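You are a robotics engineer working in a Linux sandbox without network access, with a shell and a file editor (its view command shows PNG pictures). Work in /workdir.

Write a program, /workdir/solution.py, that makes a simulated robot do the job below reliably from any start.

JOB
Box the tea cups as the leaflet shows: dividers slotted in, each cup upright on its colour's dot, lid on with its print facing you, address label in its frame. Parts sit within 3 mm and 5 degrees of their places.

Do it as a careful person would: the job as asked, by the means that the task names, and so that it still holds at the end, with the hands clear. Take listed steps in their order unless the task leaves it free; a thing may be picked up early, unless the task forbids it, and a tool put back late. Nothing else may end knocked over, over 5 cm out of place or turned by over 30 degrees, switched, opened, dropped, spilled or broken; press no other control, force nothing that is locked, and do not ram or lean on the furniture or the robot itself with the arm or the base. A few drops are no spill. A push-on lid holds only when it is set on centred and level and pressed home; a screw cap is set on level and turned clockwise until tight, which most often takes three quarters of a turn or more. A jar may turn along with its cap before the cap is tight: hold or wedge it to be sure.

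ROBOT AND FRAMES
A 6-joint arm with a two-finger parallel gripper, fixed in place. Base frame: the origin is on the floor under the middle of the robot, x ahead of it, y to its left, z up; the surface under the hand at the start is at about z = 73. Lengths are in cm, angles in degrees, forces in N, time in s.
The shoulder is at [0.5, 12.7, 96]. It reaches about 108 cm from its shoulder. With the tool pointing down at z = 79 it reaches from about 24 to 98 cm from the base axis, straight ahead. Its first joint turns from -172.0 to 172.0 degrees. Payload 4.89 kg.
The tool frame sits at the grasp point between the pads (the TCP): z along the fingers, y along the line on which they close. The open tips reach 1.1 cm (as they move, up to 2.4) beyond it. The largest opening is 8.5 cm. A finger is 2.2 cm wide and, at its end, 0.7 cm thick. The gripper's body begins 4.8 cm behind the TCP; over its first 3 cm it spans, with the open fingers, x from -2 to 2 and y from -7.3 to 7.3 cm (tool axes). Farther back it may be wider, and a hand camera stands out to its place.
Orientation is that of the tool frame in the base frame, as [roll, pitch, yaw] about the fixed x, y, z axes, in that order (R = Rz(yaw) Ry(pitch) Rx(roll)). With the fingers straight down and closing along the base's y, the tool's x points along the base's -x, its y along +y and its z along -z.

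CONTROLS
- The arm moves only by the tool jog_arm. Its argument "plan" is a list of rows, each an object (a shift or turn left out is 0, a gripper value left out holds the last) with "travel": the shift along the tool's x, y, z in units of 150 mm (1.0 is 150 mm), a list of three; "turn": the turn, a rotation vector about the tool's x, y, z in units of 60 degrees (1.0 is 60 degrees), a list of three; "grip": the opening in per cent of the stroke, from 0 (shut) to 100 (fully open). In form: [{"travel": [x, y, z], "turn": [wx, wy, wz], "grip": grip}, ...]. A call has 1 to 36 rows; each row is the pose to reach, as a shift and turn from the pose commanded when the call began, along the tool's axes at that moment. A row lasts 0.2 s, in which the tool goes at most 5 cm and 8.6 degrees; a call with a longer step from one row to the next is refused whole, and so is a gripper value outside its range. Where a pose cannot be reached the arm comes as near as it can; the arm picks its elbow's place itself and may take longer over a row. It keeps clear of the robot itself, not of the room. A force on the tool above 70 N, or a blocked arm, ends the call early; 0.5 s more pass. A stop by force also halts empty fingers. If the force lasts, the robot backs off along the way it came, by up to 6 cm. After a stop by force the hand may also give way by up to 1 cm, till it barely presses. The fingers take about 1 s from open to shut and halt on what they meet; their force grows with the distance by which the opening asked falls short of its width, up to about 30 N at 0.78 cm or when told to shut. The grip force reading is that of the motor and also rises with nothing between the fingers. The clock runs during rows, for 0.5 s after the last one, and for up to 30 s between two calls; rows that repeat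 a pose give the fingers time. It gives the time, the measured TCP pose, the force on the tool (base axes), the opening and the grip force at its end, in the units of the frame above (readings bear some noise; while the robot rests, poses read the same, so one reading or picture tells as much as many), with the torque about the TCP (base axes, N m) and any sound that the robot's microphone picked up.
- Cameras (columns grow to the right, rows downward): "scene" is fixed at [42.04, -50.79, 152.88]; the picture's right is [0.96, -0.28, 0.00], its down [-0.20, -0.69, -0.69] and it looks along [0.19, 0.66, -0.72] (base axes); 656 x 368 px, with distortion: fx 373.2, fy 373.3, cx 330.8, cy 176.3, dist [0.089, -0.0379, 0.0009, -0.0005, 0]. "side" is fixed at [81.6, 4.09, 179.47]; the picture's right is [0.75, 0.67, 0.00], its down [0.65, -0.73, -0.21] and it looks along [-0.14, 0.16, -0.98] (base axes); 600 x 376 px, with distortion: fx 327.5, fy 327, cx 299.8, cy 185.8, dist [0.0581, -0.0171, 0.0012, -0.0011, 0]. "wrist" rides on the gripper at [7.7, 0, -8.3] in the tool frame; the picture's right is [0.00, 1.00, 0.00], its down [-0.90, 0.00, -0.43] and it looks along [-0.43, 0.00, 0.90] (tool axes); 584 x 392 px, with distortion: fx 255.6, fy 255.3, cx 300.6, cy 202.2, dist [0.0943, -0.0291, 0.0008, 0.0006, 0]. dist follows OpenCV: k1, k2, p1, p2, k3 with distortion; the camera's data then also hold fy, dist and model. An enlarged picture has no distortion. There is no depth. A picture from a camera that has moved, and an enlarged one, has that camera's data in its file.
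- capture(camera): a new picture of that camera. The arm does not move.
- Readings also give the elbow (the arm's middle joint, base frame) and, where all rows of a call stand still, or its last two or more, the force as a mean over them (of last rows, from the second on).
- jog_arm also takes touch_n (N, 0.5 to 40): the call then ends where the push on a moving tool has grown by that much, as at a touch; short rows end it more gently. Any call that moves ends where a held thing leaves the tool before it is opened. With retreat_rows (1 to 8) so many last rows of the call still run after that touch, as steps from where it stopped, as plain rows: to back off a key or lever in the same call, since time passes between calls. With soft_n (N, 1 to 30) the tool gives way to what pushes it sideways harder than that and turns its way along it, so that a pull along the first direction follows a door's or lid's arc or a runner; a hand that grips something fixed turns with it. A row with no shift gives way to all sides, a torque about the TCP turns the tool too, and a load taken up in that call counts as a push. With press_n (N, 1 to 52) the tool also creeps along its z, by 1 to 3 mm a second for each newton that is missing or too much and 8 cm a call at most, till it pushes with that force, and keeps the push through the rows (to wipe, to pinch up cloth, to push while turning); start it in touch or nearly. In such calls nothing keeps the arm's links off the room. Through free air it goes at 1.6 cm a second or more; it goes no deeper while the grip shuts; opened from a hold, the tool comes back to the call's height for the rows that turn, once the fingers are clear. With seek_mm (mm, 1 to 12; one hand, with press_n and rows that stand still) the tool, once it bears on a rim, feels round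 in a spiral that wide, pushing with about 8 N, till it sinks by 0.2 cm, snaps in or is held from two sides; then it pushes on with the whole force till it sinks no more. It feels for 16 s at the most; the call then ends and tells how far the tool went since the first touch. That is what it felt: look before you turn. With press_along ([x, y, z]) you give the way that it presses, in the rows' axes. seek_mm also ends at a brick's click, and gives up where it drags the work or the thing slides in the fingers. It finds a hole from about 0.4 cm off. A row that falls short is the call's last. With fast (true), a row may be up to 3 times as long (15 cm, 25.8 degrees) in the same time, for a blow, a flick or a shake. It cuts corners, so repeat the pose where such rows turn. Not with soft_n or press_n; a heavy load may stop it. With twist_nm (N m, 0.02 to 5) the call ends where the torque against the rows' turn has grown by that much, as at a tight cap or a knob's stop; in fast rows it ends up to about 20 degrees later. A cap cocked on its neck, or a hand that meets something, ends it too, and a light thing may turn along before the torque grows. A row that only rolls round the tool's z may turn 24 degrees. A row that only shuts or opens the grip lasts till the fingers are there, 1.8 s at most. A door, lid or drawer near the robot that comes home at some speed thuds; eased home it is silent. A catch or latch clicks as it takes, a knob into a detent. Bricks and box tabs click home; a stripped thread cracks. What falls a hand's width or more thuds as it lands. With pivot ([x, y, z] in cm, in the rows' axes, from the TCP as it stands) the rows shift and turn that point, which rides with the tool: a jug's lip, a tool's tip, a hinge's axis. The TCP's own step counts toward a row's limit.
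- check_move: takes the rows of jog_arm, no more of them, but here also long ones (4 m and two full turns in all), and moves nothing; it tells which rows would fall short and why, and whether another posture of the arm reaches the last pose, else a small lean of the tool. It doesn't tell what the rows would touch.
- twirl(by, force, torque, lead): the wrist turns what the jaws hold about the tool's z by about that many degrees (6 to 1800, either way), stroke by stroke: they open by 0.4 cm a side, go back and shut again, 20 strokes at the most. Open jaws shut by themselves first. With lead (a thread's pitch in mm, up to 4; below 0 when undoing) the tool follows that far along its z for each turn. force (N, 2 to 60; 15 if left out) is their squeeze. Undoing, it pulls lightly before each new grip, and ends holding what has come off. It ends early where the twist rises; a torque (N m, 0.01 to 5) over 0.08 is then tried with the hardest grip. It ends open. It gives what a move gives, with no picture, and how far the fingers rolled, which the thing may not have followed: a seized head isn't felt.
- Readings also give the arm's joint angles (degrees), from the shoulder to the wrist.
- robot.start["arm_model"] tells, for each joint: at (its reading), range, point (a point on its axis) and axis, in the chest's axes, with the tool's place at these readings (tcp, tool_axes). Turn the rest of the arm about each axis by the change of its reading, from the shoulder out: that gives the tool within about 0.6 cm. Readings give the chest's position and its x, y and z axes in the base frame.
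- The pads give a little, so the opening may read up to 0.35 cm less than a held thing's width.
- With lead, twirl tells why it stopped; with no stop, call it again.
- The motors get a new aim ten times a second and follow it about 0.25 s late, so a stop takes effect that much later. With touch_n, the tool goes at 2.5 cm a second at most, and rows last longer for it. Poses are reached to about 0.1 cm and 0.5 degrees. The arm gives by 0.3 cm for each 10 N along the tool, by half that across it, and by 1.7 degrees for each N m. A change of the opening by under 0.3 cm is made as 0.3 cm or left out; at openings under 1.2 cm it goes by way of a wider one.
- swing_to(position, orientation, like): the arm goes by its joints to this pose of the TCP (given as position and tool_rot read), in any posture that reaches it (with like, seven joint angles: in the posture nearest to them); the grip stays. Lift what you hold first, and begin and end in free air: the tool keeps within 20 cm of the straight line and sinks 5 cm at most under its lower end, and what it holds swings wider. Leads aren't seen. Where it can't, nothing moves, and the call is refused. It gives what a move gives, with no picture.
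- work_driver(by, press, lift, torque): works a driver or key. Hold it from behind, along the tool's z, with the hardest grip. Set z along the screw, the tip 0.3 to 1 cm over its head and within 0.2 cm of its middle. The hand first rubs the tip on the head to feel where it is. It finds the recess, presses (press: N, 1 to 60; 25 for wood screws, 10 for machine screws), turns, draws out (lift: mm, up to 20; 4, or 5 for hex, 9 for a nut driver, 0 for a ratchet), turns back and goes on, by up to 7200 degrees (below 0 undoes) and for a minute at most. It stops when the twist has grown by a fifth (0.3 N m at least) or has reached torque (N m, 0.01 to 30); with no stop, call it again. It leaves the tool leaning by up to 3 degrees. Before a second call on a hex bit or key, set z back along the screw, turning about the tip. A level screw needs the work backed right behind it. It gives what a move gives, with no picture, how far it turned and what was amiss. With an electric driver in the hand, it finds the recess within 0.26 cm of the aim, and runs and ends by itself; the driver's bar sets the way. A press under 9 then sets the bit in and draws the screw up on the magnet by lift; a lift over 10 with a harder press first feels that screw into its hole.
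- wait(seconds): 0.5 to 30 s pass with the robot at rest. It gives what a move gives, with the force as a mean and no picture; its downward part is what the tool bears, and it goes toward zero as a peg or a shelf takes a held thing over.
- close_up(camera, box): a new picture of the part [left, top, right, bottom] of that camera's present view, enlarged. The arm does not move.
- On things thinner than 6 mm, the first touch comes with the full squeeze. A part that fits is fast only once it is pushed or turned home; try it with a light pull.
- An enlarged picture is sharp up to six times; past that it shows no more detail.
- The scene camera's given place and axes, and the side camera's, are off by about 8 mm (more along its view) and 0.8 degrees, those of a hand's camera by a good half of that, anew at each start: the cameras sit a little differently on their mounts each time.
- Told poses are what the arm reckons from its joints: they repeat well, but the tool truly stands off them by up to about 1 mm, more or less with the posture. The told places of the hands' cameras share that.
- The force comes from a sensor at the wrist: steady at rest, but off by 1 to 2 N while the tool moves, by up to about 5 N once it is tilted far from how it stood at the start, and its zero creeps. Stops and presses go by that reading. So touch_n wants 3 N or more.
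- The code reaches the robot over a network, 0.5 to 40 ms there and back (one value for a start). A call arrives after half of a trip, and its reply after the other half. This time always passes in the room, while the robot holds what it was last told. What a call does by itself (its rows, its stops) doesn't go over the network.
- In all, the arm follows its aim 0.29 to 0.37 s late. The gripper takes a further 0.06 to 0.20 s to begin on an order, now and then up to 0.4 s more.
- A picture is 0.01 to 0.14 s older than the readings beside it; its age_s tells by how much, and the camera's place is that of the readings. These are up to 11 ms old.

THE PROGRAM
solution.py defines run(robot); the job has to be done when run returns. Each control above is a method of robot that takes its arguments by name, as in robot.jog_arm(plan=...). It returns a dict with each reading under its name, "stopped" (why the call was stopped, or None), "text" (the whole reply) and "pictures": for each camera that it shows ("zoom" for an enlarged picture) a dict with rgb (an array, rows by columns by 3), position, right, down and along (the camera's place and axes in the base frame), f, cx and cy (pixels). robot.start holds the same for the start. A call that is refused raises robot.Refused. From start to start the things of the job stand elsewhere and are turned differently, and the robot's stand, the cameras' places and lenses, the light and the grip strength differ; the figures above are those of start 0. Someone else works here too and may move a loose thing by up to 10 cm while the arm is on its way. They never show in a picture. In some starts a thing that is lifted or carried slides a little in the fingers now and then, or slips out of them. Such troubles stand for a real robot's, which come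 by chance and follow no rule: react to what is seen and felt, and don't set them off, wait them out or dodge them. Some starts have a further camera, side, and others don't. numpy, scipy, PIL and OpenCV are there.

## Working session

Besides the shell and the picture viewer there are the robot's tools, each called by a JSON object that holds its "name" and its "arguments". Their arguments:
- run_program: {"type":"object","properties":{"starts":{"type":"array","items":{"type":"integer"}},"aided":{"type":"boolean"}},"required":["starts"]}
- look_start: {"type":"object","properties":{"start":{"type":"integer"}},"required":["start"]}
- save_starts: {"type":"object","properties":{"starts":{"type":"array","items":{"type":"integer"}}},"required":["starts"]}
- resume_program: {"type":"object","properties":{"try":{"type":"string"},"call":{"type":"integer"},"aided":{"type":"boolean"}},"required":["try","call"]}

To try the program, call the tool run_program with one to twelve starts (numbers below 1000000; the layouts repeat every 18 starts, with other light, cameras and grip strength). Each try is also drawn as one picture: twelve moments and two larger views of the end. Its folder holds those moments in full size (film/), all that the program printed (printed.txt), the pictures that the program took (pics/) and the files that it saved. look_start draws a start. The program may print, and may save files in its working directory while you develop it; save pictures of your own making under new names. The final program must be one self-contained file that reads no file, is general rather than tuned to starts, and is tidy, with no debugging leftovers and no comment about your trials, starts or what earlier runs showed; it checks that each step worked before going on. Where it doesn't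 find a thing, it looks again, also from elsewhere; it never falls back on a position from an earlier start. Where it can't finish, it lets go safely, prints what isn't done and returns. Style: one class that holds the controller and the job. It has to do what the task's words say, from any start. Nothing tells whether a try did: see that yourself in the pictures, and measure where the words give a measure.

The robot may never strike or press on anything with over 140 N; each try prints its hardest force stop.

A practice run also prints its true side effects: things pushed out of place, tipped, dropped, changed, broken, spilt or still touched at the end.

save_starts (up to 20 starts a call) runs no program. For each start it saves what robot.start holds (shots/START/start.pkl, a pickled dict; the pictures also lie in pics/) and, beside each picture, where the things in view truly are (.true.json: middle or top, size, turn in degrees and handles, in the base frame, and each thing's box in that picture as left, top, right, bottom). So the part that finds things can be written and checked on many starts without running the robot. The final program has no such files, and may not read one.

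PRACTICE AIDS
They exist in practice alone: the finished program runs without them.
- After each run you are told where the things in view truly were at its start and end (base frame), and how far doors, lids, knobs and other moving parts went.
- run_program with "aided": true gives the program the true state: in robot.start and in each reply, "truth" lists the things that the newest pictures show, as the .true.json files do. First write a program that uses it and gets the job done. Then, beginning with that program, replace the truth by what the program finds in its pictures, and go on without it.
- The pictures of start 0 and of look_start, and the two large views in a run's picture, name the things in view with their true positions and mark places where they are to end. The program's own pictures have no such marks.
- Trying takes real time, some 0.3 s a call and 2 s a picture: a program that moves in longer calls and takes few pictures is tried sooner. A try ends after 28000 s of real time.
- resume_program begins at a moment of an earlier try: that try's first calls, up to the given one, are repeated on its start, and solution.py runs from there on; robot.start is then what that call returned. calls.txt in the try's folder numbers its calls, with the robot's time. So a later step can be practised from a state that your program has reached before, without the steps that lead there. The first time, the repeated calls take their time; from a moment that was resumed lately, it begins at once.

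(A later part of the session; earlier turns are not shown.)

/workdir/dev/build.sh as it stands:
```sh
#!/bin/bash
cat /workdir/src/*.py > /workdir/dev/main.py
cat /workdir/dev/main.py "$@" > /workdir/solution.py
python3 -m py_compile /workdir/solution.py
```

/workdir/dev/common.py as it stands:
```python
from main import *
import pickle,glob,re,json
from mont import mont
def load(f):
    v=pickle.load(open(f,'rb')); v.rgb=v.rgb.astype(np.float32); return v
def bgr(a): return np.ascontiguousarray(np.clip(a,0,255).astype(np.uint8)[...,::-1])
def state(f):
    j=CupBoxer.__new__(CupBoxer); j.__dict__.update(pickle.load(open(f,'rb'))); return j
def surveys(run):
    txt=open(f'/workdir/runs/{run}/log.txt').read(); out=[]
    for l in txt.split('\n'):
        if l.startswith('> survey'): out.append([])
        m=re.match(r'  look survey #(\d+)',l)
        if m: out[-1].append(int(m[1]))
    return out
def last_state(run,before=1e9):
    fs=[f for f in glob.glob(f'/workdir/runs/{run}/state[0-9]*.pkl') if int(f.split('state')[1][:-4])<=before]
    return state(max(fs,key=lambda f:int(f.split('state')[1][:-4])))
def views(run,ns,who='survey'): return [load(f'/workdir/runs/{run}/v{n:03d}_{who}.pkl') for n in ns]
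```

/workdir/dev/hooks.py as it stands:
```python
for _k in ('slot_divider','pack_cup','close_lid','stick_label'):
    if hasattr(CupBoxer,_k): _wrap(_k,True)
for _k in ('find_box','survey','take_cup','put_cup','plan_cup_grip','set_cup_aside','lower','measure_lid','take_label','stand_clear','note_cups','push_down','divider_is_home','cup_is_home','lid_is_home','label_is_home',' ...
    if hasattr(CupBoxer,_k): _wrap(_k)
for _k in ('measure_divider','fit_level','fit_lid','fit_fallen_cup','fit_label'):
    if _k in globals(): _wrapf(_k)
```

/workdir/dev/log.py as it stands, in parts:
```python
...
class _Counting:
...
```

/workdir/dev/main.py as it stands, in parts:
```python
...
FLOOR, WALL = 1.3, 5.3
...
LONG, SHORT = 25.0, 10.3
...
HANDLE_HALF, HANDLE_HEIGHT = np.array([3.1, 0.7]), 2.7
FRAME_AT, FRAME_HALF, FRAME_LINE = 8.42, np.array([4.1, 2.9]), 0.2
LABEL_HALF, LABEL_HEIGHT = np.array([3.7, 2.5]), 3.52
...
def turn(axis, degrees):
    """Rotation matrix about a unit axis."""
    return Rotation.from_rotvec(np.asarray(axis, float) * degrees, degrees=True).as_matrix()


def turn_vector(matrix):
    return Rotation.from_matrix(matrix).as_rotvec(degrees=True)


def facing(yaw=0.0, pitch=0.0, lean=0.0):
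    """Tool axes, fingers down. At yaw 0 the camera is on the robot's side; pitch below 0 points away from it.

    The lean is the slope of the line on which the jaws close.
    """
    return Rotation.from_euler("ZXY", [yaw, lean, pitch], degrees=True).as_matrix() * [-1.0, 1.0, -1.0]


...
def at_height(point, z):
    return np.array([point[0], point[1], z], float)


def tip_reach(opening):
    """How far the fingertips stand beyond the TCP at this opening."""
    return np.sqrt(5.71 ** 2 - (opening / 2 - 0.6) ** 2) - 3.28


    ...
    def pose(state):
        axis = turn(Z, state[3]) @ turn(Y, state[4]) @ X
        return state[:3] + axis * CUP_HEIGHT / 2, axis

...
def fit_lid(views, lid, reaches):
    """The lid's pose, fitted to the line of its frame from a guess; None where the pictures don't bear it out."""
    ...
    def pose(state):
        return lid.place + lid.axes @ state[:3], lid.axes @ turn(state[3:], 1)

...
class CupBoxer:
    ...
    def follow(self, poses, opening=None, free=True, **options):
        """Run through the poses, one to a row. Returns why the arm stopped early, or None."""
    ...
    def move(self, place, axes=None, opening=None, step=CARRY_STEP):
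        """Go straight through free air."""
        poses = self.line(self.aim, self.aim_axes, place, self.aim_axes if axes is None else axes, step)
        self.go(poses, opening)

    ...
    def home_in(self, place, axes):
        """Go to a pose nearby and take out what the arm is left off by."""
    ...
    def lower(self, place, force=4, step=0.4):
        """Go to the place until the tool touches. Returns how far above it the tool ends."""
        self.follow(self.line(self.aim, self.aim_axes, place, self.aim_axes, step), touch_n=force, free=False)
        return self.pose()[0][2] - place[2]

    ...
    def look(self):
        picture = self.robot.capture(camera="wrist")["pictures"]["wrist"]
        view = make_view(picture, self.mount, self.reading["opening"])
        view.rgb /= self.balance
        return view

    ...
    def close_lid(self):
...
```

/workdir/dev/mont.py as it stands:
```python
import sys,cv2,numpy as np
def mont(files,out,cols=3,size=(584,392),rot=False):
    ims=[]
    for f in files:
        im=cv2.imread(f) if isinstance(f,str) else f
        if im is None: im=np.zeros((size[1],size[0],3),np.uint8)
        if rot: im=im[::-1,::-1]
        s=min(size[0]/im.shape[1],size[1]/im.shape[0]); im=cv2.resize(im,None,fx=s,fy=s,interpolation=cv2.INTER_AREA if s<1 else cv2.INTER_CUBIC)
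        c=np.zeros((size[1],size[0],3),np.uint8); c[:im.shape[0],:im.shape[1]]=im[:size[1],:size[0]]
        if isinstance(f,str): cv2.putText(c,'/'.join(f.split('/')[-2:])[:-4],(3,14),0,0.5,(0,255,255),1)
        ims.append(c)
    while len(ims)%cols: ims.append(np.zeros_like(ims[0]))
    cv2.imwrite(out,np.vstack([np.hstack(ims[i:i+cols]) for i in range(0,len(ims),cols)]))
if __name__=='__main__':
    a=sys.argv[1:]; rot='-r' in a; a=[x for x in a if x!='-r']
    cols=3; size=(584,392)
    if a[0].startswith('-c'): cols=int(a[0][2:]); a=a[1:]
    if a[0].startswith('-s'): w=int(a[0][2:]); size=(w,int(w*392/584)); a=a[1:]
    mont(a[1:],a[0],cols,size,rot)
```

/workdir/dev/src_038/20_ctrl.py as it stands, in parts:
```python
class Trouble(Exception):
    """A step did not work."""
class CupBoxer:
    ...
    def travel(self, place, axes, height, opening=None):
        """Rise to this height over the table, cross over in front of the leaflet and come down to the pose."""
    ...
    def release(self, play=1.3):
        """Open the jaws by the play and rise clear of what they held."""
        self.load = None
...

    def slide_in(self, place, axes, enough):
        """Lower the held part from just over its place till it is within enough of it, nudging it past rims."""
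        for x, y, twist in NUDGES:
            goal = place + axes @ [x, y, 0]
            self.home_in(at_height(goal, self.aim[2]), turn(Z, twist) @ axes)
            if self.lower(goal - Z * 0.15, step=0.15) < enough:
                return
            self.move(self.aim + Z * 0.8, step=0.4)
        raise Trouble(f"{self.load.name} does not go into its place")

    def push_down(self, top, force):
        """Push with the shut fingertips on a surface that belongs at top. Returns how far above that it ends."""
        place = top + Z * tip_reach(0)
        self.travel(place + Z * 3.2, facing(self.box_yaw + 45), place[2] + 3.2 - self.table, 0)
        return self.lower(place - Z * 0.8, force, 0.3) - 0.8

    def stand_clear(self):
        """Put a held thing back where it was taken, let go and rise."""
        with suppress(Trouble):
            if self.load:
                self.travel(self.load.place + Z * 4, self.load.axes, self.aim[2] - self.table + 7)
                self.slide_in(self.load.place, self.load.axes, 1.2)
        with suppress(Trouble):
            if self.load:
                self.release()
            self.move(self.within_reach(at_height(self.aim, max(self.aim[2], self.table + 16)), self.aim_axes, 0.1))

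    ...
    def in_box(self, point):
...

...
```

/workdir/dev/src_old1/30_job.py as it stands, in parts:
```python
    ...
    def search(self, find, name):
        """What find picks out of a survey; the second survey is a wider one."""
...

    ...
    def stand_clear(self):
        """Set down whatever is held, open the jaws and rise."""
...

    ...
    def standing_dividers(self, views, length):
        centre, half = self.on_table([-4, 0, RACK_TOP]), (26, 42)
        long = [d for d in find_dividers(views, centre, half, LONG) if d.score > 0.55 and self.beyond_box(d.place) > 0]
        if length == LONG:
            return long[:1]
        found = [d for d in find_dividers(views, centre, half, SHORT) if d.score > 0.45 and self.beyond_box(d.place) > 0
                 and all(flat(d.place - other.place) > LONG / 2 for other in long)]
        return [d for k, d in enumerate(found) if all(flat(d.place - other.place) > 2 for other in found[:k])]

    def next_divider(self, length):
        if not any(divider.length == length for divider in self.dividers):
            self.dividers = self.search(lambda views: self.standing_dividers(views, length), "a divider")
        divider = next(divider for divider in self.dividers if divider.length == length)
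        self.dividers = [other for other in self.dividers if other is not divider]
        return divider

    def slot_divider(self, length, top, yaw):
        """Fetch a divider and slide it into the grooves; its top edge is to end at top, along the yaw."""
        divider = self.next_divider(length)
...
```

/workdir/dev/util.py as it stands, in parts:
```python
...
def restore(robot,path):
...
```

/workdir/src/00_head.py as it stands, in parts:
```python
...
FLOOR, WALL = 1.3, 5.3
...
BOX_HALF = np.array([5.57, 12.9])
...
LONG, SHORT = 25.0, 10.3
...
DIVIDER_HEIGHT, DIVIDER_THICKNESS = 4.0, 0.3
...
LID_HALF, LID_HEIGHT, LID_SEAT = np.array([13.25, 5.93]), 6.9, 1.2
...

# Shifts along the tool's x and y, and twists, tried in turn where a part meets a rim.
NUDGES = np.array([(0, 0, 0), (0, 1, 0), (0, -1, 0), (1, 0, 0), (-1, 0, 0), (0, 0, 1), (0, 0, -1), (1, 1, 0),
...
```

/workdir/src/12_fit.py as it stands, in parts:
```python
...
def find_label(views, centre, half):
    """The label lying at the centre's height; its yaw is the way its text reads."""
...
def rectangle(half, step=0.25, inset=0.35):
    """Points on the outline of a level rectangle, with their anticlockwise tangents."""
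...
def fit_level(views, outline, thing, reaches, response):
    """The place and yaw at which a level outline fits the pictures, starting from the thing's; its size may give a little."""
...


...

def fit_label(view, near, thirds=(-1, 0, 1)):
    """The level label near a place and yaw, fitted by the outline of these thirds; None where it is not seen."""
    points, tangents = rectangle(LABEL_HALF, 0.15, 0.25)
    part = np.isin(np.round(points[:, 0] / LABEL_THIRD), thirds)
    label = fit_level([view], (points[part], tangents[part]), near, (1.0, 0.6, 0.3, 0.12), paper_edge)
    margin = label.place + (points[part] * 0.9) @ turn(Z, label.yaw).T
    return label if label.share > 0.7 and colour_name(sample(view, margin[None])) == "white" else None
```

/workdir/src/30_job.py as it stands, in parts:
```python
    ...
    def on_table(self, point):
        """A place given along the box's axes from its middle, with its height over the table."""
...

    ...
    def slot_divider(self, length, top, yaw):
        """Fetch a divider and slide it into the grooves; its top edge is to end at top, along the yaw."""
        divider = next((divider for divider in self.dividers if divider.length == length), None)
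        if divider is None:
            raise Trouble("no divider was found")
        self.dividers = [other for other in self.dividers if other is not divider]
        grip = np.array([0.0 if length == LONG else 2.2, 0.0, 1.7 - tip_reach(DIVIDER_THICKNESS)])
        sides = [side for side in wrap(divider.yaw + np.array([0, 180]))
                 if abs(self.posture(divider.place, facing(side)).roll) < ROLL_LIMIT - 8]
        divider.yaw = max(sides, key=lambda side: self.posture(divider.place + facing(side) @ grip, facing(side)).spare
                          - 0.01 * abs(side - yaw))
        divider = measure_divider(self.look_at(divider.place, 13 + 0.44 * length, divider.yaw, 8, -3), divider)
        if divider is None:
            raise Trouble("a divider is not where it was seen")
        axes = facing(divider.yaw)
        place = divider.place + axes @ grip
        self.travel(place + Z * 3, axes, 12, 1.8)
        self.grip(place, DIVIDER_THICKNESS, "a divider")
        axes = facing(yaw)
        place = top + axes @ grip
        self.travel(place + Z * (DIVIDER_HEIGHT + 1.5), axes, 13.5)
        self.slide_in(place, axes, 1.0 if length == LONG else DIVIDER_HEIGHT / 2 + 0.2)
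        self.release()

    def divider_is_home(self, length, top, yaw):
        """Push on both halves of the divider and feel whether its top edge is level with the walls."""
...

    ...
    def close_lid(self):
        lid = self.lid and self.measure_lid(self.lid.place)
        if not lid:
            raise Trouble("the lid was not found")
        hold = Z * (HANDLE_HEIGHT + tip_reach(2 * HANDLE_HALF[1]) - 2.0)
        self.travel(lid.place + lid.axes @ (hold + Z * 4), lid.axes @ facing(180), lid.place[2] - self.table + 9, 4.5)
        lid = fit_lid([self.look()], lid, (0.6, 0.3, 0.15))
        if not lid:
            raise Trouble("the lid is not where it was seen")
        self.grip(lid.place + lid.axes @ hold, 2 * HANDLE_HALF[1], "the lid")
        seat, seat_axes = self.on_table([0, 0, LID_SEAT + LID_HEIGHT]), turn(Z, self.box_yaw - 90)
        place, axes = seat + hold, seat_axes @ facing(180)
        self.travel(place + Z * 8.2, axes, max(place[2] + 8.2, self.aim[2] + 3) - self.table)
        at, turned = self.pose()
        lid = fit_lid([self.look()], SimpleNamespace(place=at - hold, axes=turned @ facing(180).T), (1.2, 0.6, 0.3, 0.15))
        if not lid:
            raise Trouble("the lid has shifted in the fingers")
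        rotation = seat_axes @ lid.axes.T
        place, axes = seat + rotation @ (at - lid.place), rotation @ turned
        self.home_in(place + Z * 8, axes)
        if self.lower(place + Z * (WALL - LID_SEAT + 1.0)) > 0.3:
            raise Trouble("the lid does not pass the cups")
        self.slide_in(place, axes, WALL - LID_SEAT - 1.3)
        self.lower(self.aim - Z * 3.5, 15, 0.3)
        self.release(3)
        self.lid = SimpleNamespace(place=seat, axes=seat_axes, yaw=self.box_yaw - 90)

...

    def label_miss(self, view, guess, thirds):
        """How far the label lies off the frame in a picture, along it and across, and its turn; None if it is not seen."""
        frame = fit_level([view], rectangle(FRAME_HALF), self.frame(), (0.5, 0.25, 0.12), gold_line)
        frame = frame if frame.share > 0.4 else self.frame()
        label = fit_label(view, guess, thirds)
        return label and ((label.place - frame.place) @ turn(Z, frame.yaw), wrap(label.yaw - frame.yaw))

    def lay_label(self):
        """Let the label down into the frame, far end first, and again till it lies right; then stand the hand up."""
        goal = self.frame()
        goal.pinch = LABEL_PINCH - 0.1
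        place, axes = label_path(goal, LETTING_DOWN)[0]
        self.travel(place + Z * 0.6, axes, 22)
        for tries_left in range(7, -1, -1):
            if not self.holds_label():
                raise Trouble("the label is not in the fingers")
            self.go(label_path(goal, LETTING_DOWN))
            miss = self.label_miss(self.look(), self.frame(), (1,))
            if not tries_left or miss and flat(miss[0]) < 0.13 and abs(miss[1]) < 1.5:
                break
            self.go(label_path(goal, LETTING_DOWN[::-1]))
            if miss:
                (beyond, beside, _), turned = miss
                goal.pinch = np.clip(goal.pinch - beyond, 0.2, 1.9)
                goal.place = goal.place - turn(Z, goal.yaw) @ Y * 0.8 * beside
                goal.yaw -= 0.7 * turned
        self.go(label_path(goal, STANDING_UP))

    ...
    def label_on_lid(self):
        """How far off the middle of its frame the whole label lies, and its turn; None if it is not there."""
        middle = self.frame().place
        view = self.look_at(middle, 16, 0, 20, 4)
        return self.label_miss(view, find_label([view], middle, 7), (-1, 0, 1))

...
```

View /workdir/v/m.png

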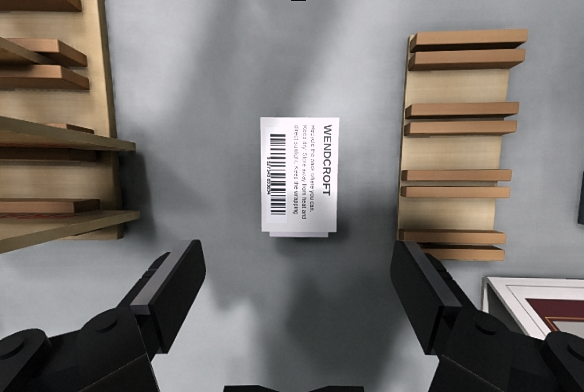

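```bash
cd /workdir && python3 - <<'EOF'
p='src/12_fit.py'; s=open(p).read()
s=s.replace('''def fit_label(view, near, thirds=(-1, 0, 1)):
    """The level label near a place and yaw, fitted by the outline of these thirds; None where it is not seen."""''','''def fit_label(view, near, thirds, reach=0.45):
    """The level label within reach of a guess, fitted by the outline of these thirds; None where it is not seen."""''')
s=s.replace("near, (1.0, 0.6, 0.3, 0.12), paper_edge)","near, np.geomspace(reach, 0.12, 4), paper_edge)")
open(p,'w').write(s)
p='src/30_job.py'; s=open(p).read()
s=s.replace('''    def label_miss(self, view, guess, thirds):
        """How far the label lies off the frame in a picture, along it and across, and its turn; None if it is not seen."""
        frame = fit_level([view], rectangle(FRAME_HALF), self.frame(), (0.5, 0.25, 0.12), gold_line)
        frame = frame if frame.share > 0.4 else self.frame()
        label = fit_label(view, guess, thirds)
        return label and''','''    def label_miss(self, view, label):
        """How far the label lies off the frame in a picture, along it and across, and its turn; None for no label."""
        frame = fit_level([view], rectangle(FRAME_HALF), self.frame(), (0.5, 0.25, 0.12), gold_line)
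        frame = frame if frame.share > 0.4 else self.frame()
        return label and''')
s=s.replace('''            miss = self.label_miss(self.look(), self.frame(), (1,))
''','''            view = self.look()
            miss = self.label_miss(view, fit_label(view, self.frame(), (1,), 1.0))
''')
s=s.replace("return self.label_miss(view, find_label([view], middle, 7), (-1, 0, 1))","return self.label_miss(view, fit_label(view, find_label([view], middle, 7), (-1, 0, 1)))")
open(p,'w').write(s)
EOF
dev/build.sh; cd dev; cat > t11.py <<'EOF'
from common import *
for f in sorted(glob.glob('/workdir/runs/03[378]*/v*_take_label.pkl')):
    run=f.split('/')[3]; j=last_state(run,60); v=load(f); P=j.on_table([3.55,-35.1,LABEL_HEIGHT])
    g=find_label([v],P+[2,3,0],12); l=fit_label(v,g,(-1,0))
    print(run[-2:],'%.2f %.2f %.1f %.2f'%(*(l.place-P)[:2],l.yaw,l.share) if l else None,end=' | ')
print()
for f in sorted(glob.glob('/workdir/runs/03[78]*/v*_label_on_lid.pkl'))[::2]:
    run=f.split('/')[3]; j=last_state(run,60); v=load(f); m=j.label_miss(v,fit_label(v,find_label([v],j.frame().place,7),(-1,0,1)))
    print(run[-2:],'%.2f %.2f %.1f'%(*m[0][:2],m[1]) if m else None,end=' | ')
EOF
python3 t11.py
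```

```text
18 -0.05 -0.07 0.0 1.00 | 19 -0.01 -0.10 0.1 1.00 | 21 -0.04 -0.09 0.0 1.00 | 22 -0.02 -0.09 0.0 1.00 | 24 0.00 -0.04 0.1 1.00 | 24 2.02 0.12 4.6 1.00 | 24 2.54 0.26 5.5 0.72 | 24 2.52 0.23 5.5 0.71 | 24 2.58 0.24 5.5 0.71 | 25 0.03 -0.08 0.0 1.00 | 26 -0.01 -0.05 -0.0 1.00 | 27 -0.09 -0.08 -0.2 1.00 | 28 -0.01 -0.06 0.0 1.00 | 28 1.33 -0.16 -0.3 1.00 | 28 4.15 -0.17 1.1 1.00 | 28 4.17 -0.17 1.1 0.99 | 29 -0.02 -0.10 -0.0 1.00 | 30 0.05 -0.06 0.1 1.00 | 31 -0.05 -0.08 -0.2 1.00 | 32 0.01 -0.09 0.1 1.00 | 33 0.04 -0.06 -0.1 1.00 | 35 0.01 -0.02 -0.0 1.00 | 37 -0.02 -0.07 0.1 1.00 | 38 0.08 -0.09 -0.0 1.00 | 39 -0.08 -0.08 -0.1 1.00 | 40 -0.05 -0.08 -0.1 1.00 | 41 -0.07 -0.08 0.1 1.00 | 42 -0.03 -0.12 0.1 1.00 | 43 -0.02 -0.07 -0.1 1.00 | 44 -0.04 -0.05 0.0 1.00 | 45 -0.04 -0.05 0.0 1.00 | 46 -0.08 -0.10 0.1 1.00 | 47 -0.01 -0.02 -0.0 1.00 | 48 0.02 -0.06 -0.1 1.00 | 49 -0.04 -0.10 -0.0 1.00 | 50 -0.04 -0.06 -0.0 1.00 | 51 0.00 -0.09 0.1 1.00 | 52 -0.06 -0.08 0.1 1.00 | 53 0.03 -0.10 -0.0 1.00 | 
30 0.04 0.08 -0.1 | 30 0.04 0.08 -0.1 | 31 -0.09 -0.10 -0.2 | 32 0.01 0.01 -0.2 | 32 0.01 0.01 -0.1 | 33 -0.09 -0.04 -0.6 | 35 -0.10 -0.00 0.1 | 35 -0.10 -0.01 0.1 | 37 0.16 -0.03 -1.1 | 38 0.01 -0.11 1.0 | 38 0.02 -0.10 1.0 | 39 -0.03 0.01 0.1 | 40 0.07 -0.00 -0.0 | 40 0.08 -0.01 0.1 | 41 0.08 -0.05 1.2 | 42 0.10 0.01 0.2 | 42 0.10 0.01 0.2 | 43 None | 43 None | 44 0.04 0.01 0.1 | 44 0.05 0.01 0.2 | 45 0.05 -0.09 1.4 | 46 None | 46 -0.07 -0.25 -2.1 | 47 0.02 -0.08 1.3 | 47 0.02 -0.08 1.2 | 48 0.12 -0.04 -0.4 | 49 0.03 0.02 -0.6 | 49 0.03 0.02 -0.7 | 50 None | 50 None | 50 None | 51 0.04 -0.06 0.9 | 52 0.09 -0.04 0.7 | 52 0.09 -0.04 0.7 | 53 None | 53 0.08 -0.01 0.1 | 
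```

```bash
cd /workdir && cat > dev/lid.py <<'EOF'
import re,glob,sys,numpy as np
from scipy.spatial.transform import Rotation as R
for p in sys.argv[1:]:
  for f in sorted(glob.glob('/workdir/runs/%s*/log.txt'%p)):
    L=open(f).read().split('\n'); box=None
    for i,l in enumerate(L):
        if l.startswith('< [') and box is None: box=np.array(eval(l[2:l.index(']')+1])); by=float(l[l.index(']')+1:].split()[0])
    on=False; rows=[]; 
    for i,l in enumerate(L):
        if l.startswith('> close_lid'): on=True; rows.append('\n   ')
        if l.startswith(('> lid_is_home','> stand_clear')): on=False
        if on and l.startswith('> slide_in'): rows.append('|')
        if on and l.startswith('< lower') and rows and any(r=='|' for r in rows[-1:]+[x for x in rows[max(k for k,r in enumerate(rows) if r=='\n   '):]]):
            m=re.search(r'(\[[^\]]*\]) (\[[^\]]*\]) F (\[[^\]]*\]) M (\[[^\]]*\])',L[i-1]); P,E,F,M=map(eval,m.groups())
            h=float(l.split()[2])
            if h>3.7 or h<1: rows.append('(%+.0f %+.0f y%+.1f r%+.1f p%+.1f)%s'%(100*(P[0]-box[0]),100*(P[1]-box[1]),(E[2]-by+270+180)%180-180+90-90+ (0) if False else ((E[2]-by)%180-90),(E[0]%360)-180,E[1],'x' if h>1 else 'OK'))
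    print(f.split('/')[3],''.join(rows)[4:] if rows else '')
EOF
python3 dev/lid.py 033 037 038 | cut -c1-520
```

```text
033_start18 |(+8 -3 y-0.3 r+0.1 p-0.6)x(-5 -2 y-0.2 r+0.0 p-0.1)x(+18 -3 y-0.2 r+0.3 p-0.4)x(+14 -16 y-0.2 r+0.0 p-0.8)x(+11 +6 y+0.2 r-0.2 p-0.5)OK
033_start19 |(+11 -4 y+0.1 r+0.2 p-0.4)OK
033_start20 
033_start21 |(+7 +3 y-0.0 r+0.5 p+0.0)OK
033_start22 |(+9 -6 y+0.1 r-0.4 p-0.5)OK
033_start23 
033_start24 |(+13 +3 y-0.0 r+0.6 p-0.5)x(-3 +2 y+0.1 r+0.6 p-0.5)x(+21 +9 y+0.2 r+0.4 p-0.5)x(+3 -3 y+0.2 r+0.8 p-0.7)x(+7 +15 y-0.3 r+0.7 p+0.0)x(+11 +2 y+0.6 r+0.5 p-0.2)x(+12 +3 y-0.4 r+0.5 p-0.2)x(-4 -11 y+0.1 r+0.5 p-0.2)x(+15 +16 y+0.1 r+0.2 p-0.6)x(-4 +18 y+0.1 r+0.9 p-0.5)OK
033_start25 |(+10 +3 y+0.0 r-0.1 p-0.5)OK
033_start26 |(+7 +1 y+0.3 r-0.3 p-0.4)OK
033_start27 |(+9 +3 y+0.2 r+0.7 p-1.4)OK
033_start28 |(+4 -4 y+0.1 r+0.9 p-0.4)OK
033_start29 |(+5 +4 y-0.1 r+0.2 p-1.0)x(-3 +4 y+0.2 r+0.6 p-1.0)OK
037_start30 |(+3 -3 y-0.1 r+0.3 p-0.7)x(-12 +0 y+0.3 r+0.2 p-0.6)x(+13 -4 y+0.3 r-0.1 p-0.3)OK
037_start31 |(+4 -3 y+0.3 r-0.1 p-0.1)OK
037_start32 |(-7 -7 y+0.1 r+0.0 p-0.5)x(-9 -7 y-0.0 r+0.2 p-0.4)OK
037_start33 |(+7 -1 y-0.0 r+0.0 p-0.1)OK
037_start34 
037_start35 |(+14 +1 y-0.1 r-0.3 p-0.3)OK
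037_start36 
037_start37 |(+3 +2 y-0.0 r-0.1 p-0.4)OK
037_start38 |(+9 -2 y+0.0 r+0.5 p-0.6)OK
037_start39 |(-3 +9 y+0.1 r+0.1 p-0.9)OK
037_start40 |(+2 -2 y-0.2 r-0.3 p-0.6)x(-12 +4 y-0.2 r-0.3 p-0.5)x(+14 -6 y-0.2 r-0.3 p-0.5)x(+0 -22 y+0.3 r-0.3 p-0.5)x(-1 +19 y+0.3 r+0.1 p-0.8)x(+8 -5 y+0.8 r-0.2 p-0.4)x(-1 +1 y-0.5 r-0.2 p-0.7)x(-7 -13 y-0.1 r-0.2 p-0.2)x(+13 +11 y+0.0 r-0.3 p-0.6)OK
037_start41 |(+5 -2 y-0.3 r+0.1 p+0.3)x(-2 -2 y-0.3 r+0.1 p+0.3)OK
038_start42 |(+0 -4 y+0.1 r+0.2 p-0.7)OK
038_start43 |(-1 +13 y+0.2 r-0.2 p-0.6)OK
038_start44 |(+11 +4 y-0.5 r-1.0 p-0.5)x(+0 -3 y-0.4 r-1.1 p-0.3)x(+16 -6 y+0.1 r-0.8 p-0.5)OK
038_start45 |(+2 -3 y+0.3 r+0.3 p-0.1)OK
038_start46 |(+2 -7 y+0.2 r+0.3 p-0.4)x(-10 -5 y+0.1 r+0.2 p-0.6)OK
038_start47 |(-3 +2 y+0.2 r+0.7 p-0.3)OK
038_start48 |(+4 +1 y-0.1 r+0.4 p-0.5)OK
038_start49 |(+11 +4 y+0.3 r-0.2 p-0.3)x(+5 -5 y+0.3 r+0.2 p-0.3)x(+18 +4 y-0.2 r+0.0 p-0.3)x(+7 -8 y+0.4 r-0.2 p-0.2)x(+7 +24 y+0.3 r+0.1 p-0.4)x(+15 +2 y+0.3 r-0.4 p-0.4)x(+5 -1 y-0.2 r+0.0 p-0.4)x(-1 -11 y+0.0 r-0.3 p+0.0)x(+13 +14 y+0.0 r-0.5 p-0.4)x(-6 +20 y+0.0 r-0.2 p-0.3)x(+18 -12 y+0.0 r-0.2 p-0.2)x(-8 +1 y+0.4 r+0.0 p-0.6)x(+31 +5 y-0.2 r-0.2 p-0.4)x(+14 -31 y+0.4 r-0.4 p-0.1)x(+8 +31 y-0.2 r-0.4 p-0.6)x
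   |(+9 -2 y+0.3 r+0.1 p-0.3)x(-10 -1 y-0.1 r+0.4 p-0.3)OK
038_start50 |(+1 -2 y-0.3 r+0.4 p-0.7)x(-9 +6 y-0.4 r+0.3 p-0.8)x(+13 -4 y+0.2 r+0.3 p-0.8)x(+3 -18 y+0.2 r+0.1 p-0.5)x(+0 +12 y+0.1 r+0.1 p-1.1)x(+4 +0 y+0.6 r+0.4 p-0.9)x(+9 -6 y-0.4 r-0.1 p-0.7)x(-11 -21 y+0.1 r+0.3 p-0.3)x(+4 +14 y-0.3 r+0.2 p-0.9)x(-9 +14 y-0.2 r+0.2 p-1.0)x(+15 -19 y+0.3 r+0.0 p-0.7)x(-23 +1 y+0.3 r+0.5 p-0.9)x(+19 +1 y-0.2 r+0.2 p-0.9)x(+4 -26 y-0.1 r+0.0 p-1.0)x(+4 +29 y-0.1 r+0.1 p-1.1)x
   |(-3 +0 y+0.1 r+0.6 p-0.4)OK
038_start51 |(-3 -1 y-0.0 r+0.0 p-0.2)OK
038_start52 |(+6 -3 y+0.4 r+0.6 p-0.8)x(-9 +2 y+0.1 r+0.4 p-0.5)OK
038_start53 |(+6 +0 y+0.4 r-0.2 p-0.4)x(-4 -8 y-0.1 r+0.4 p-0.5)x(+14 -5 y+0.0 r+0.2 p-0.6)OK
```

```bash
cd /workdir && python3 dev/mont.py -c2 -s876 v/m.png runs/011_start0/{long_over,long_in,s1_over,s1_in}.png; grep -n "> close_lid" runs/038_start49/log.txt runs/038_start50/log.txt runs/033_start24/log.txt runs/037_start40/log.txt
```

```text
runs/038_start49/log.txt:626:> close_lid #301
runs/038_start49/log.txt:811:> close_lid #420
runs/038_start50/log.txt:617:> close_lid #296
runs/038_start50/log.txt:804:> close_lid #415
runs/033_start24/log.txt:669:> close_lid #323
runs/037_start40/log.txt:632:> close_lid #305
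```

View /workdir/v/m.png

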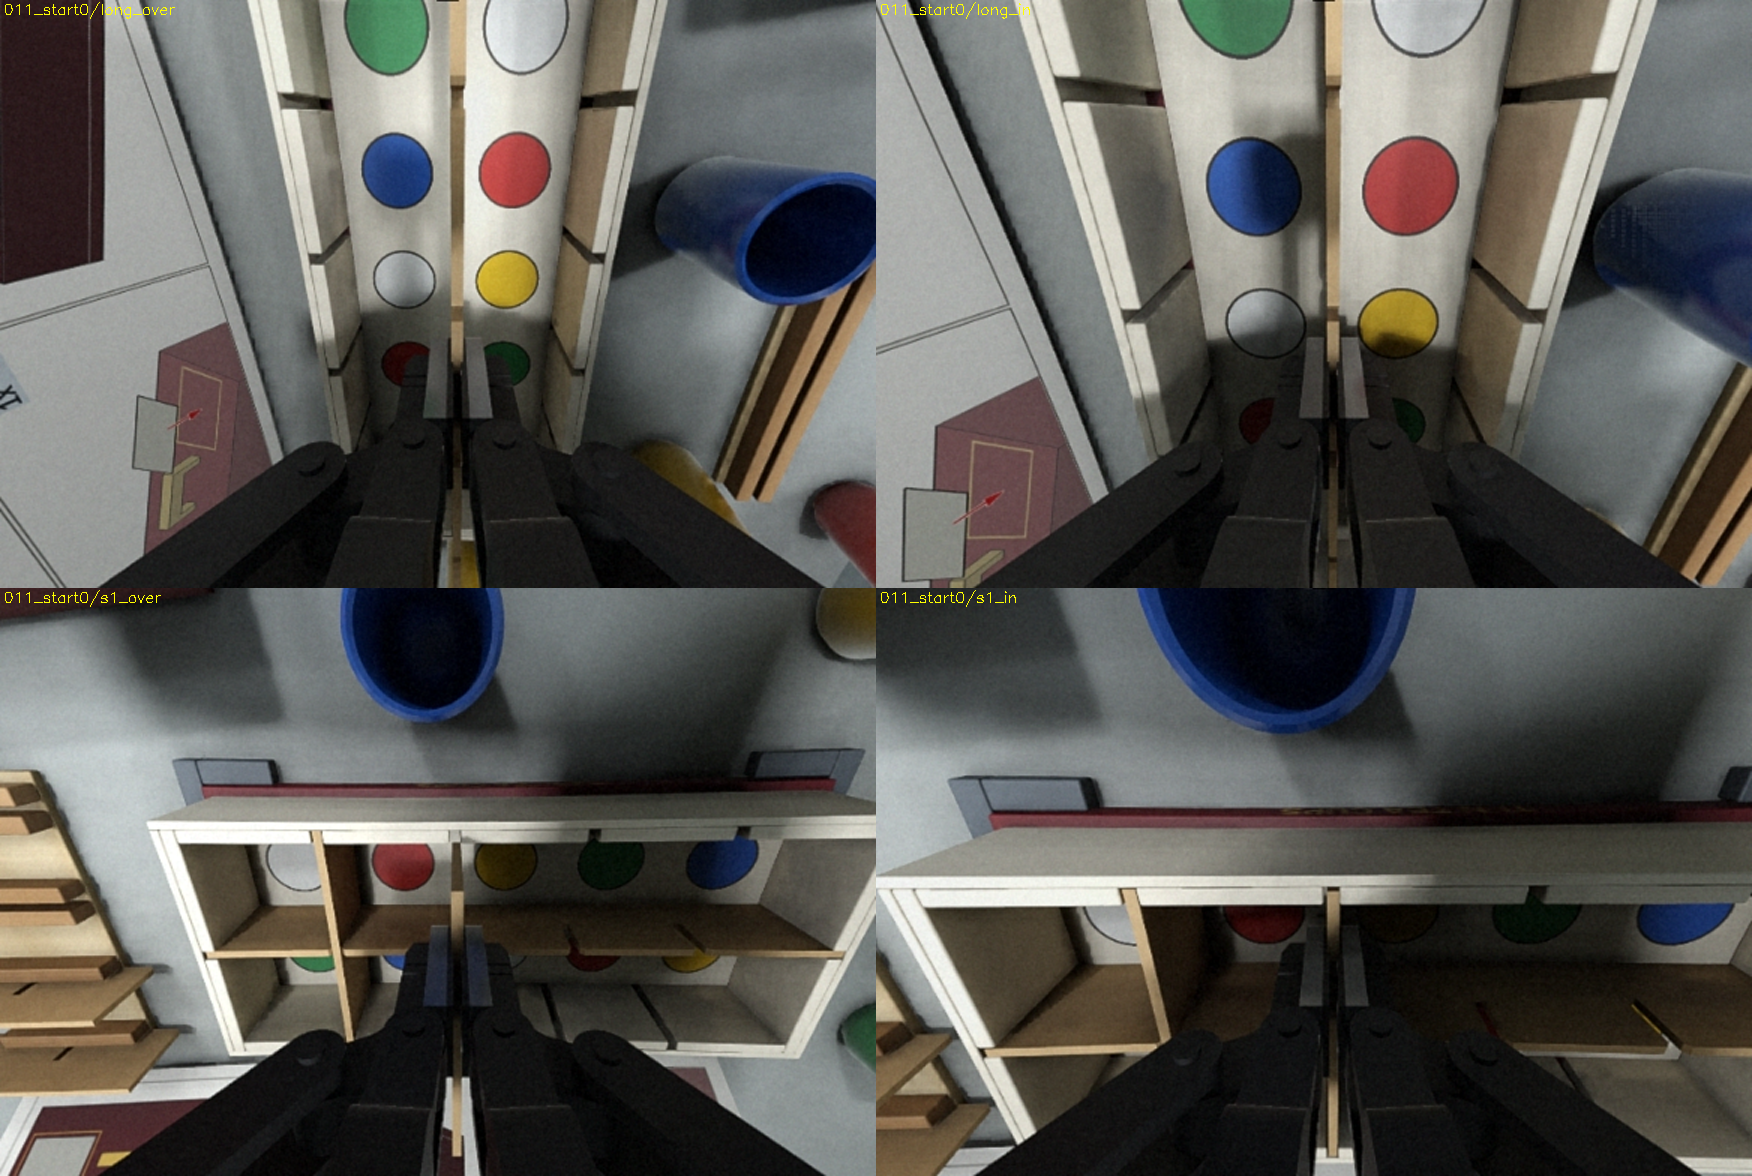

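```bash
cd /workdir && cat >> dev/util.py <<'EOF'
def pick_case(robot,cases):
    def tm(c): return [float(l.split()[1]) for l in open('/workdir/runs/%s/calls.txt'%c[0]) if l.startswith('%d '%c[1])][0]
    run_,n=min(cases,key=lambda c:abs(tm(c)-robot.start['t']))
    return restore(_Counting(robot,n),'/workdir/runs/%s/state%d.pkl'%(run_,n))
EOF
cat > dev/l4.py <<'EOF'
def run(robot):
    j=pick_case(robot,[('038_start49',301),('038_start50',296),('033_start24',323),('037_start40',305)])
    class Done(Exception): pass
    def slide(place,axes,enough):
        top=j.aim[2]
        for dx,dy,tw in ((0,0,0),(0.22,0,0),(-0.22,0,0),(0,0.25,0),(0,-0.25,0),(0,0,0.7),(0.15,0.15,-0.5),(-0.15,-0.15,0.5)):
            goal=place+[dx,dy,0]
            j.home_in(at_height(goal,top),turn(Z,tw)@axes)
            h=j.lower(goal+Z*2.5,step=0.3)+2.5
            if h>3:
                t0=j.reading['t']
                j.follow([(j.aim,j.aim_axes)]*3,press_n=10,seek_mm=4,free=False)
                r=j.reading; p=j.pose()[0]
                print((dx,dy,tw),'h %.1f'%h,'->',(p-place).round(2),r['tool_rot'],'%.0fs'%(r['t']-t0),r['ft_force'],r['moment'],r['stopped'],[l for l in r['text'].split('\n') if ':' not in l[:22] or 'seek' in l or 'sound' in l])
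                j.aim,j.aim_axes=j.pose()
            else: print((dx,dy,tw),'in')
            j.move(at_height(j.aim,top),step=0.4)
            at, turned = j.pose(); hold = Z * (HANDLE_HEIGHT + tip_reach(2 * HANDLE_HALF[1]) - 2.0)
            lid = fit_lid([j.look()], SimpleNamespace(place=at - hold, axes=turned @ facing(180).T), (1.2, 0.6, 0.3, 0.15))
            print('      in hand',lid and ((lid.place-at+hold).round(2),turn_vector(lid.axes@facing(180)@turned.T).round(1)))
        raise Done
    j.slide_in=slide
    try: j.close_lid()
    except Done: pass
EOF
dev/build.sh dev/log.py dev/util.py dev/l4.py
```

```text
(no output)
```

{"name": "resume_program", "arguments": {"try": "038_start50", "call": 296}}

```text
start 50: the program crashed; ended at 630 s after 0 calls; force stops 0; side effects: none; picture: runs/041_start50/film.png
truly, at the start (base frame, cm): long divider middle [65.0, 28.0, 75.5], turned -90.0 degrees; short divider middle [77.5, -2.0, 75.5], turned -90.0 degrees; short divider middle [82.0, -2.0, 75.5], turned -90.0 degrees; short divider middle [86.5, -2.0, 75.5], turned -90.0 degrees; short divider middle [91.0, -2.0, 75.5], turned -90.0 degrees; blue tea cup middle [82.9, 59.6, 76.1], turned 71.0 degrees; green tea cup middle [92.9, 51.8, 76.1], turned 72.0 degrees; yellow tea cup middle [60.2, 58.3, 76.1], turned 29.0 degrees; red tea cup middle [69.8, 42.7, 76.1], turned -111.0 degrees; white tea cup middle [59.8, 48.8, 76.1], turned 95.0 degrees; yellow tea cup middle [85.9, 43.6, 76.1], turned -96.0 degrees; red tea cup middle [57.4, 33.2, 76.1], turned -65.0 degrees; white tea cup middle [69.8, 53.0, 76.1], turned 10.0 degrees; blue tea cup middle [81.5, 50.3, 76.1], turned 78.0 degrees; green tea cup middle [77.2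, 39.3, 76.1], turned 17.0 degrees; gift box lid middle [63.2, -5.1, 77.8], turned -88.0 degrees
truly, at the end (base frame, cm): long divider middle [82.5, 22.0, 76.2], turned -90.0 degrees; short divider middle [82.5, 19.5, 76.2], turned 0.0 degrees; short divider middle [82.6, 24.4, 76.2], turned 0.0 degrees; short divider middle [82.6, 14.7, 76.2], turned 0.0 degrees; short divider middle [82.5, 29.4, 76.2], turned 0.0 degrees; blue tea cup middle [80.0, 31.8, 77.3], turned 71.0 degrees; green tea cup middle [80.1, 26.9, 77.3], turned 72.0 degrees; yellow tea cup middle [85.0, 31.8, 77.3], turned 28.0 degrees; red tea cup middle [80.1, 17.1, 77.3], turned -111.0 degrees; white tea cup middle [85.0, 22.0, 77.3], turned 96.0 degrees; yellow tea cup middle [80.1, 22.0, 77.3], turned -96.0 degrees; red tea cup middle [85.0, 27.0, 77.3], turned -64.0 degrees; white tea cup middle [80.1, 12.2, 77.3], turned 10.0 degrees; blue tea cup middle [85.0, 17.0, 77.3], turned 78.0 degrees; green tea cup middle [85.0, 12.2, 77.3], turned 42.0 degrees; gift box lid middle [63.2, -5.1, 77.8], turned -88.0 degrees
Traceback (most recent call last):
  File "solution.py", line 1569, in run
    try: j.close_lid()
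         ~~~~~~~~~~~^^
  File "solution.py", line 1483, in g
    if save: pickle.dump({k:v for k,v in vars(s).items() if k not in ('robot','views')},open('state%d.pkl'%s.robot.n,'wb'))
             ~~~~~~~~~~~^^^^^^^^^^^^^^^^^^^^^^^^^^^^^^^^^^^^^^^^^^^^^^^^^^^^^^^^^^^^^^^^^^^^^^^^^^^^^^^^^^^^^^^^^^^^^^^^^^^
AttributeError: Can't get local object 'run.<locals>.slide'
```

```bash
cd /workdir && sed -i 's/    j.slide_in=slide/    CupBoxer.slide_in=lambda s,*a:slide(*a)/' dev/l4.py && dev/build.sh dev/log.py dev/util.py dev/l4.py
```

```text
(no output)
```

{"name": "resume_program", "arguments": {"try": "038_start50", "call": 296}}

```text
start 50: the program ran to its end; ended at 766 s after 69 calls; force stops 0; side effects: cb lid is still touched; picture: runs/042_start50/film.png
truly, at the start (base frame, cm): long divider middle [65.0, 28.0, 75.5], turned -90.0 degrees; short divider middle [77.5, -2.0, 75.5], turned -90.0 degrees; short divider middle [82.0, -2.0, 75.5], turned -90.0 degrees; short divider middle [86.5, -2.0, 75.5], turned -90.0 degrees; short divider middle [91.0, -2.0, 75.5], turned -90.0 degrees; blue tea cup middle [82.9, 59.6, 76.1], turned 71.0 degrees; green tea cup middle [92.9, 51.8, 76.1], turned 72.0 degrees; yellow tea cup middle [60.2, 58.3, 76.1], turned 29.0 degrees; red tea cup middle [69.8, 42.7, 76.1], turned -111.0 degrees; white tea cup middle [59.8, 48.8, 76.1], turned 95.0 degrees; yellow tea cup middle [85.9, 43.6, 76.1], turned -96.0 degrees; red tea cup middle [57.4, 33.2, 76.1], turned -65.0 degrees; white tea cup middle [69.8, 53.0, 76.1], turned 10.0 degrees; blue tea cup middle [81.5, 50.3, 76.1], turned 78.0 degrees; green tea cup middle [77.2, 39.3, 76.1], turned 17.0 degrees; gift box lid middle [63.2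, -5.1, 77.8], turned -88.0 degrees
truly, at the end (base frame, cm): white tea cup middle [85.0, 22.0, 77.3], turned 96.0 degrees; gift box lid middle [82.5, 21.9, 84.1], turned -90.0 degrees; white address label middle [86.0, -13.2, 76.5], turned 0.0 degrees; gift box middle [82.5, 22.0, 75.6], turned -90.0 degrees; cup set leaflet middle [104.1, 20.8, 86.3], turned -87.0 degrees
, -90.0] 6s [0.3, -0.4, 0.4] [0.04, 0.08, 0.02] stopped in row 3: it sank and bears again, or is held from two sides; the commanded pose is now the measured one ["joints allow a turn about the tool's z of: [250.0, -90.0]", 'the tool went since the first touch: [-0.16, -0.04, -3.95]']
      in hand (array([ 0.02,  0.09, -0.13]), array([0.4, 0.4, 0.1]))
(-0.22, 0, 0) h 4.0 -> [-0.04 -0.06  0.07] [179.6, -0.5, -89.9] 6s [-0.3, 0.0, 0.8] [0.12, -0.07, 0.05] stopped in row 3: it sank and bears again, or is held from two sides; the commanded pose is now the measured one ["joints allow a turn about the tool's z of: [250.0, -90.0]", 'the tool went since the first touch: [0.18, -0.06, -3.92]']
      in hand (array([-0.01,  0.11, -0.09]), array([ 0.7, -0.4, -0. ]))
(0, 0.25, 0) h 4.1 -> [0.03 0.01 0.05] [-179.7, -0.7, -89.6] 5s [0.2, 0.6, 0.0] [-0.08, 0.03, 0.07] stopped in row 3: it sank and bears again, or is held from two sides; the commanded pose is now the measured one ["joints allow a turn about the tool's z of: [260.0, -90.0]", 'the tool went since the first touch: [0.02, -0.3, -3.76]']
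      in hand (array([ 0.01,  0.08, -0.09]), array([ 0.7,  0.2, -0. ]))
(0, -0.25, 0) in
      in hand (array([ 0.03,  0.08, -0.05]), array([1.2, 0. , 0.1]))
(0, 0, 0.7) h 4.2 -> [-0.01 -0.04  0.01] [-179.5, -0.3, -90.0] 11s [0.1, 0.1, 1.1] [-0.07, -0.01, 0.01] stopped in row 3: it sank and bears again, or is held from two sides; the commanded pose is now the measured one ["joints allow a turn about the tool's z of: [250.0, -90.0]", 'the tool went since the first touch: [-0.02, -0.13, -4.01]']
      in hand (array([ 0.03,  0.1 , -0.09]), array([ 0.2,  0.2, -0.2]))
(0.15, 0.15, -0.5) h 4.0 -> [ 0.06 -0.06  0.  ] [-180.0, -0.3, -90.0] 7s [0.5, 0.6, 0.8] [-0.03, 0.1, 0.02] stopped in row 3: it sank and bears again, or is held from two sides; the commanded pose is now the measured one ["joints allow a turn about the tool's z of: [250.0, -90.0]", 'the tool went since the first touch: [-0.11, -0.19, -3.98]']
      in hand (array([-0.  ,  0.09, -0.07]), array([ 0.3, -0.1, -0.1]))
(-0.15, -0.15, 0.5) h 4.0 -> [ 0. -0.  0.] [-179.7, -1.0, -89.8] 7s [-0.4, 0.0, 1.5] [0.13, 0.14, 0.02] stopped in row 3: it sank and bears again, or is held from two sides; the commanded pose is now the measured one ["joints allow a turn about the tool's z of: [250.0, -90.0]", 'the tool went since the first touch: [0.16, 0.14, -3.96]']
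      in hand (array([ 0.03,  0.07, -0.03]), array([ 1. ,  0.1, -0.1]))
```

```bash
cd /workdir && python3 - <<'EOF'
p='src/00_head.py'; s=open(p).read()
a=s.index("# Shifts along the tool's")
s=s[:a]+'''# Shifts along the box's x and y, and twists, tried in turn where a part meets a rim.
NUDGES = np.array([(0, 0, 0), (0, 1, 0), (0, -1, 0), (1, 0, 0), (-1, 0, 0), (0, 0, 1), (0, 0, -1), (1, 1, 0), (-1, -1, 0),
                   (-1, 1, 0), (1, -1, 0), (0, 2, 0), (0, -2, 0), (2, 0, 0), (-2, 0, 0)]) * (0.12, 0.11, 0.5)

'''
open(p,'w').write(s)
p='src/20_ctrl.py'; s=open(p).read()
a=s.index('    def slide_in'); b=s.index('    def push_down')
s=s[:a]+'''    def slide_in(self, place, axes, enough, step=0.3, after_miss=None):
        """Lower the held part from just over its place till it is within enough of it, nudging it past rims."""
        for x, y, twist in NUDGES:
            goal = place + self.box_axes @ [x, y, 0]
            self.home_in(at_height(goal, self.aim[2]), turn(Z, twist) @ axes)
            left = self.lower(goal - Z * 0.15, step=step) - 0.15
            if left < enough:
                return
            self.move(self.aim + Z * 0.8, step=0.4)
            if after_miss:
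                after_miss(left)
        raise Trouble(f"{self.load.name} does not go into its place")

    def feel_in(self, place):
        """Lower the held part to its place; where it meets a rim, let the arm feel round for the way in."""
        for _ in range(4):
            if self.lower(place - Z * 0.3, step=0.3) < 1.3:
                return
            self.follow([(self.aim, self.aim_axes)] * 3, free=False, press_n=10, seek_mm=4)
            self.aim, self.aim_axes = self.pose()
        raise Trouble(f"{self.load.name} does not go into its place")

'''+s[b:]
s=s.replace("self.slide_in(self.load.place, self.load.axes, 1.2)","self.slide_in(self.load.place, self.load.axes, 1.0)")
open(p,'w').write(s)
p='src/30_job.py'; s=open(p).read()
s=s.replace('''        self.slide_in(place, axes, 1.0 if length == LONG else DIVIDER_HEIGHT / 2 + 0.2)
        self.release()
''','''        if length == LONG:
            enough, step, wall = 0.9, 0.3, self.box_axes @ X * (0.35 - BOX_HALF[0])
        else:
            enough, step = DIVIDER_HEIGHT / 2 + 0.05, 0.15
            wall = at_height(self.in_box(Y * (0.35 - BOX_HALF[1])) - top, 0)
        self.slide_in(place, axes, enough, step, partial(self.level_divider, place + Z * DIVIDER_HEIGHT, axes, wall))
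        self.release()

    def level_divider(self, over, axes, wall, left):
        """A divider that did not stop at the rim's height has tilted in the fingers: press it level on a wall."""
        if abs(left - DIVIDER_HEIGHT + 0.2) > 0.3:
            self.travel(over + wall + Z * 3.5, axes, 0)
            self.lower(over + wall - Z * 0.35, 10, 0.2)
            self.travel(over + Z, axes, 0)
''')
s=s.replace('''        rotation = seat_axes @ lid.axes.T
        place, axes = seat + rotation @ (at - lid.place), rotation @ turned
        self.home_in(place + Z * 8, axes)
''','''        axes = axes @ turn(Y, -turn_vector(turned.T @ lid.axes @ facing(180))[1])
        place = seat + axes @ turned.T @ (at - lid.place)
        self.home_in(place + Z * 8, axes)
''')
s=s.replace('''        self.slide_in(place, axes, WALL - LID_SEAT - 1.3)
        self.lower(self.aim - Z * 3.5, 15, 0.3)
''','''        self.feel_in(place)
        self.lower(self.aim - Z * 1.5, 15, 0.3)
''')
open(p,'w').write(s)
EOF
grep -n "feel_in" src/*.py; sed -i "s/'slide_in',/'slide_in','feel_in','level_divider','measure_label',/" dev/hooks.py; grep -n "> slot_divider 25" runs/038_start4[25]/log.txt
```

```text
src/20_ctrl.py:210:    def feel_in(self, place):
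src/30_job.py:322:        self.feel_in(place)
runs/038_start42/log.txt:58:> slot_divider 25.00 [67.64, 12.07, 78.32] 90.00 #36
runs/038_start42/log.txt:266:> slot_divider 25.00 [67.64, 12.07, 78.32] 90.00 #168
runs/038_start42/log.txt:546:> slot_divider 25.00 [67.64, 12.07, 78.32] 90.00 #353
runs/038_start45/log.txt:58:> slot_divider 25.00 [72.49, 17.0, 78.3] 90.00 #36
runs/038_start45/log.txt:257:> slot_divider 25.00 [72.49, 17.0, 78.3] 90.00 #161
```

```bash
cd /workdir && python3 - <<'EOF'
p='src/30_job.py'; s=open(p).read()
s=s.replace('''            self.travel(over + wall + Z * 3.5, axes, 0)
            self.lower(over + wall - Z * 0.35, 10, 0.2)
            self.travel(over + Z, axes, 0)
''','''            self.travel(over + wall + Z * 3.2, axes, over[2] + 3.2 - self.table)
            self.lower(over + wall - Z * 0.6, 10, 0.2)
            self.travel(over + Z, axes, over[2] + 1 - self.table)
''')
open(p,'w').write(s)
EOF
cat > dev/l5.py <<'EOF'
def run(robot):
    j=pick_case(robot,[('038_start42',36),('038_start45',36)])
    for length,y,yaw,off in ((LONG,0,90,(0,0.22)),(SHORT,-7.35,0,(0.2,0)),(SHORT,-2.45,0,(-0.2,0)),(SHORT,2.45,0,(0,0.2)),(SHORT,7.35,0,(0.1,-0.15))):
        top=j.on_table([0,y,FLOOR+DIVIDER_HEIGHT])
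        try: j.slot_divider(length,top+[*off,0],j.box_yaw+yaw)
        except Trouble: j.stand_clear()
        print(j.divider_is_home(length,top,j.box_yaw+yaw))
EOF
cat > dev/si.py <<'EOF'
import re,glob,sys
for f in sorted(glob.glob('/workdir/runs/%s*/log.txt'%sys.argv[1])):
    out=[];cur=None;kind=''
    for l in open(f):
        if l.startswith('> slot_divider'): kind='L' if '25.00' in l else 's'
        if l.startswith('> close_lid'): kind='lid'
        if l.startswith('> pack_cup'): kind='cup'
        if l.startswith('> stand_clear'): kind='back'
        if l.startswith(('> slide_in','> feel_in')): cur=[]; out.append((kind,cur))
        elif l.startswith('> lower'): lev=' 10 0.20' in l
        elif l.startswith('< lower') and cur is not None: cur.append(('(%.1f)' if lev else '%.1f')%float(l.split()[2]))
        elif 'seek_mm' in l and cur is not None: cur.append('seek')
        elif l.startswith(('> ','!!')) and not l.startswith('> level'): cur=None
    print(f.split('/')[3][4:],' | '.join(k+' '+','.join(c) for k,c in out))
EOF
dev/build.sh dev/log.py dev/util.py dev/l5.py
```

```text
(no output)
```

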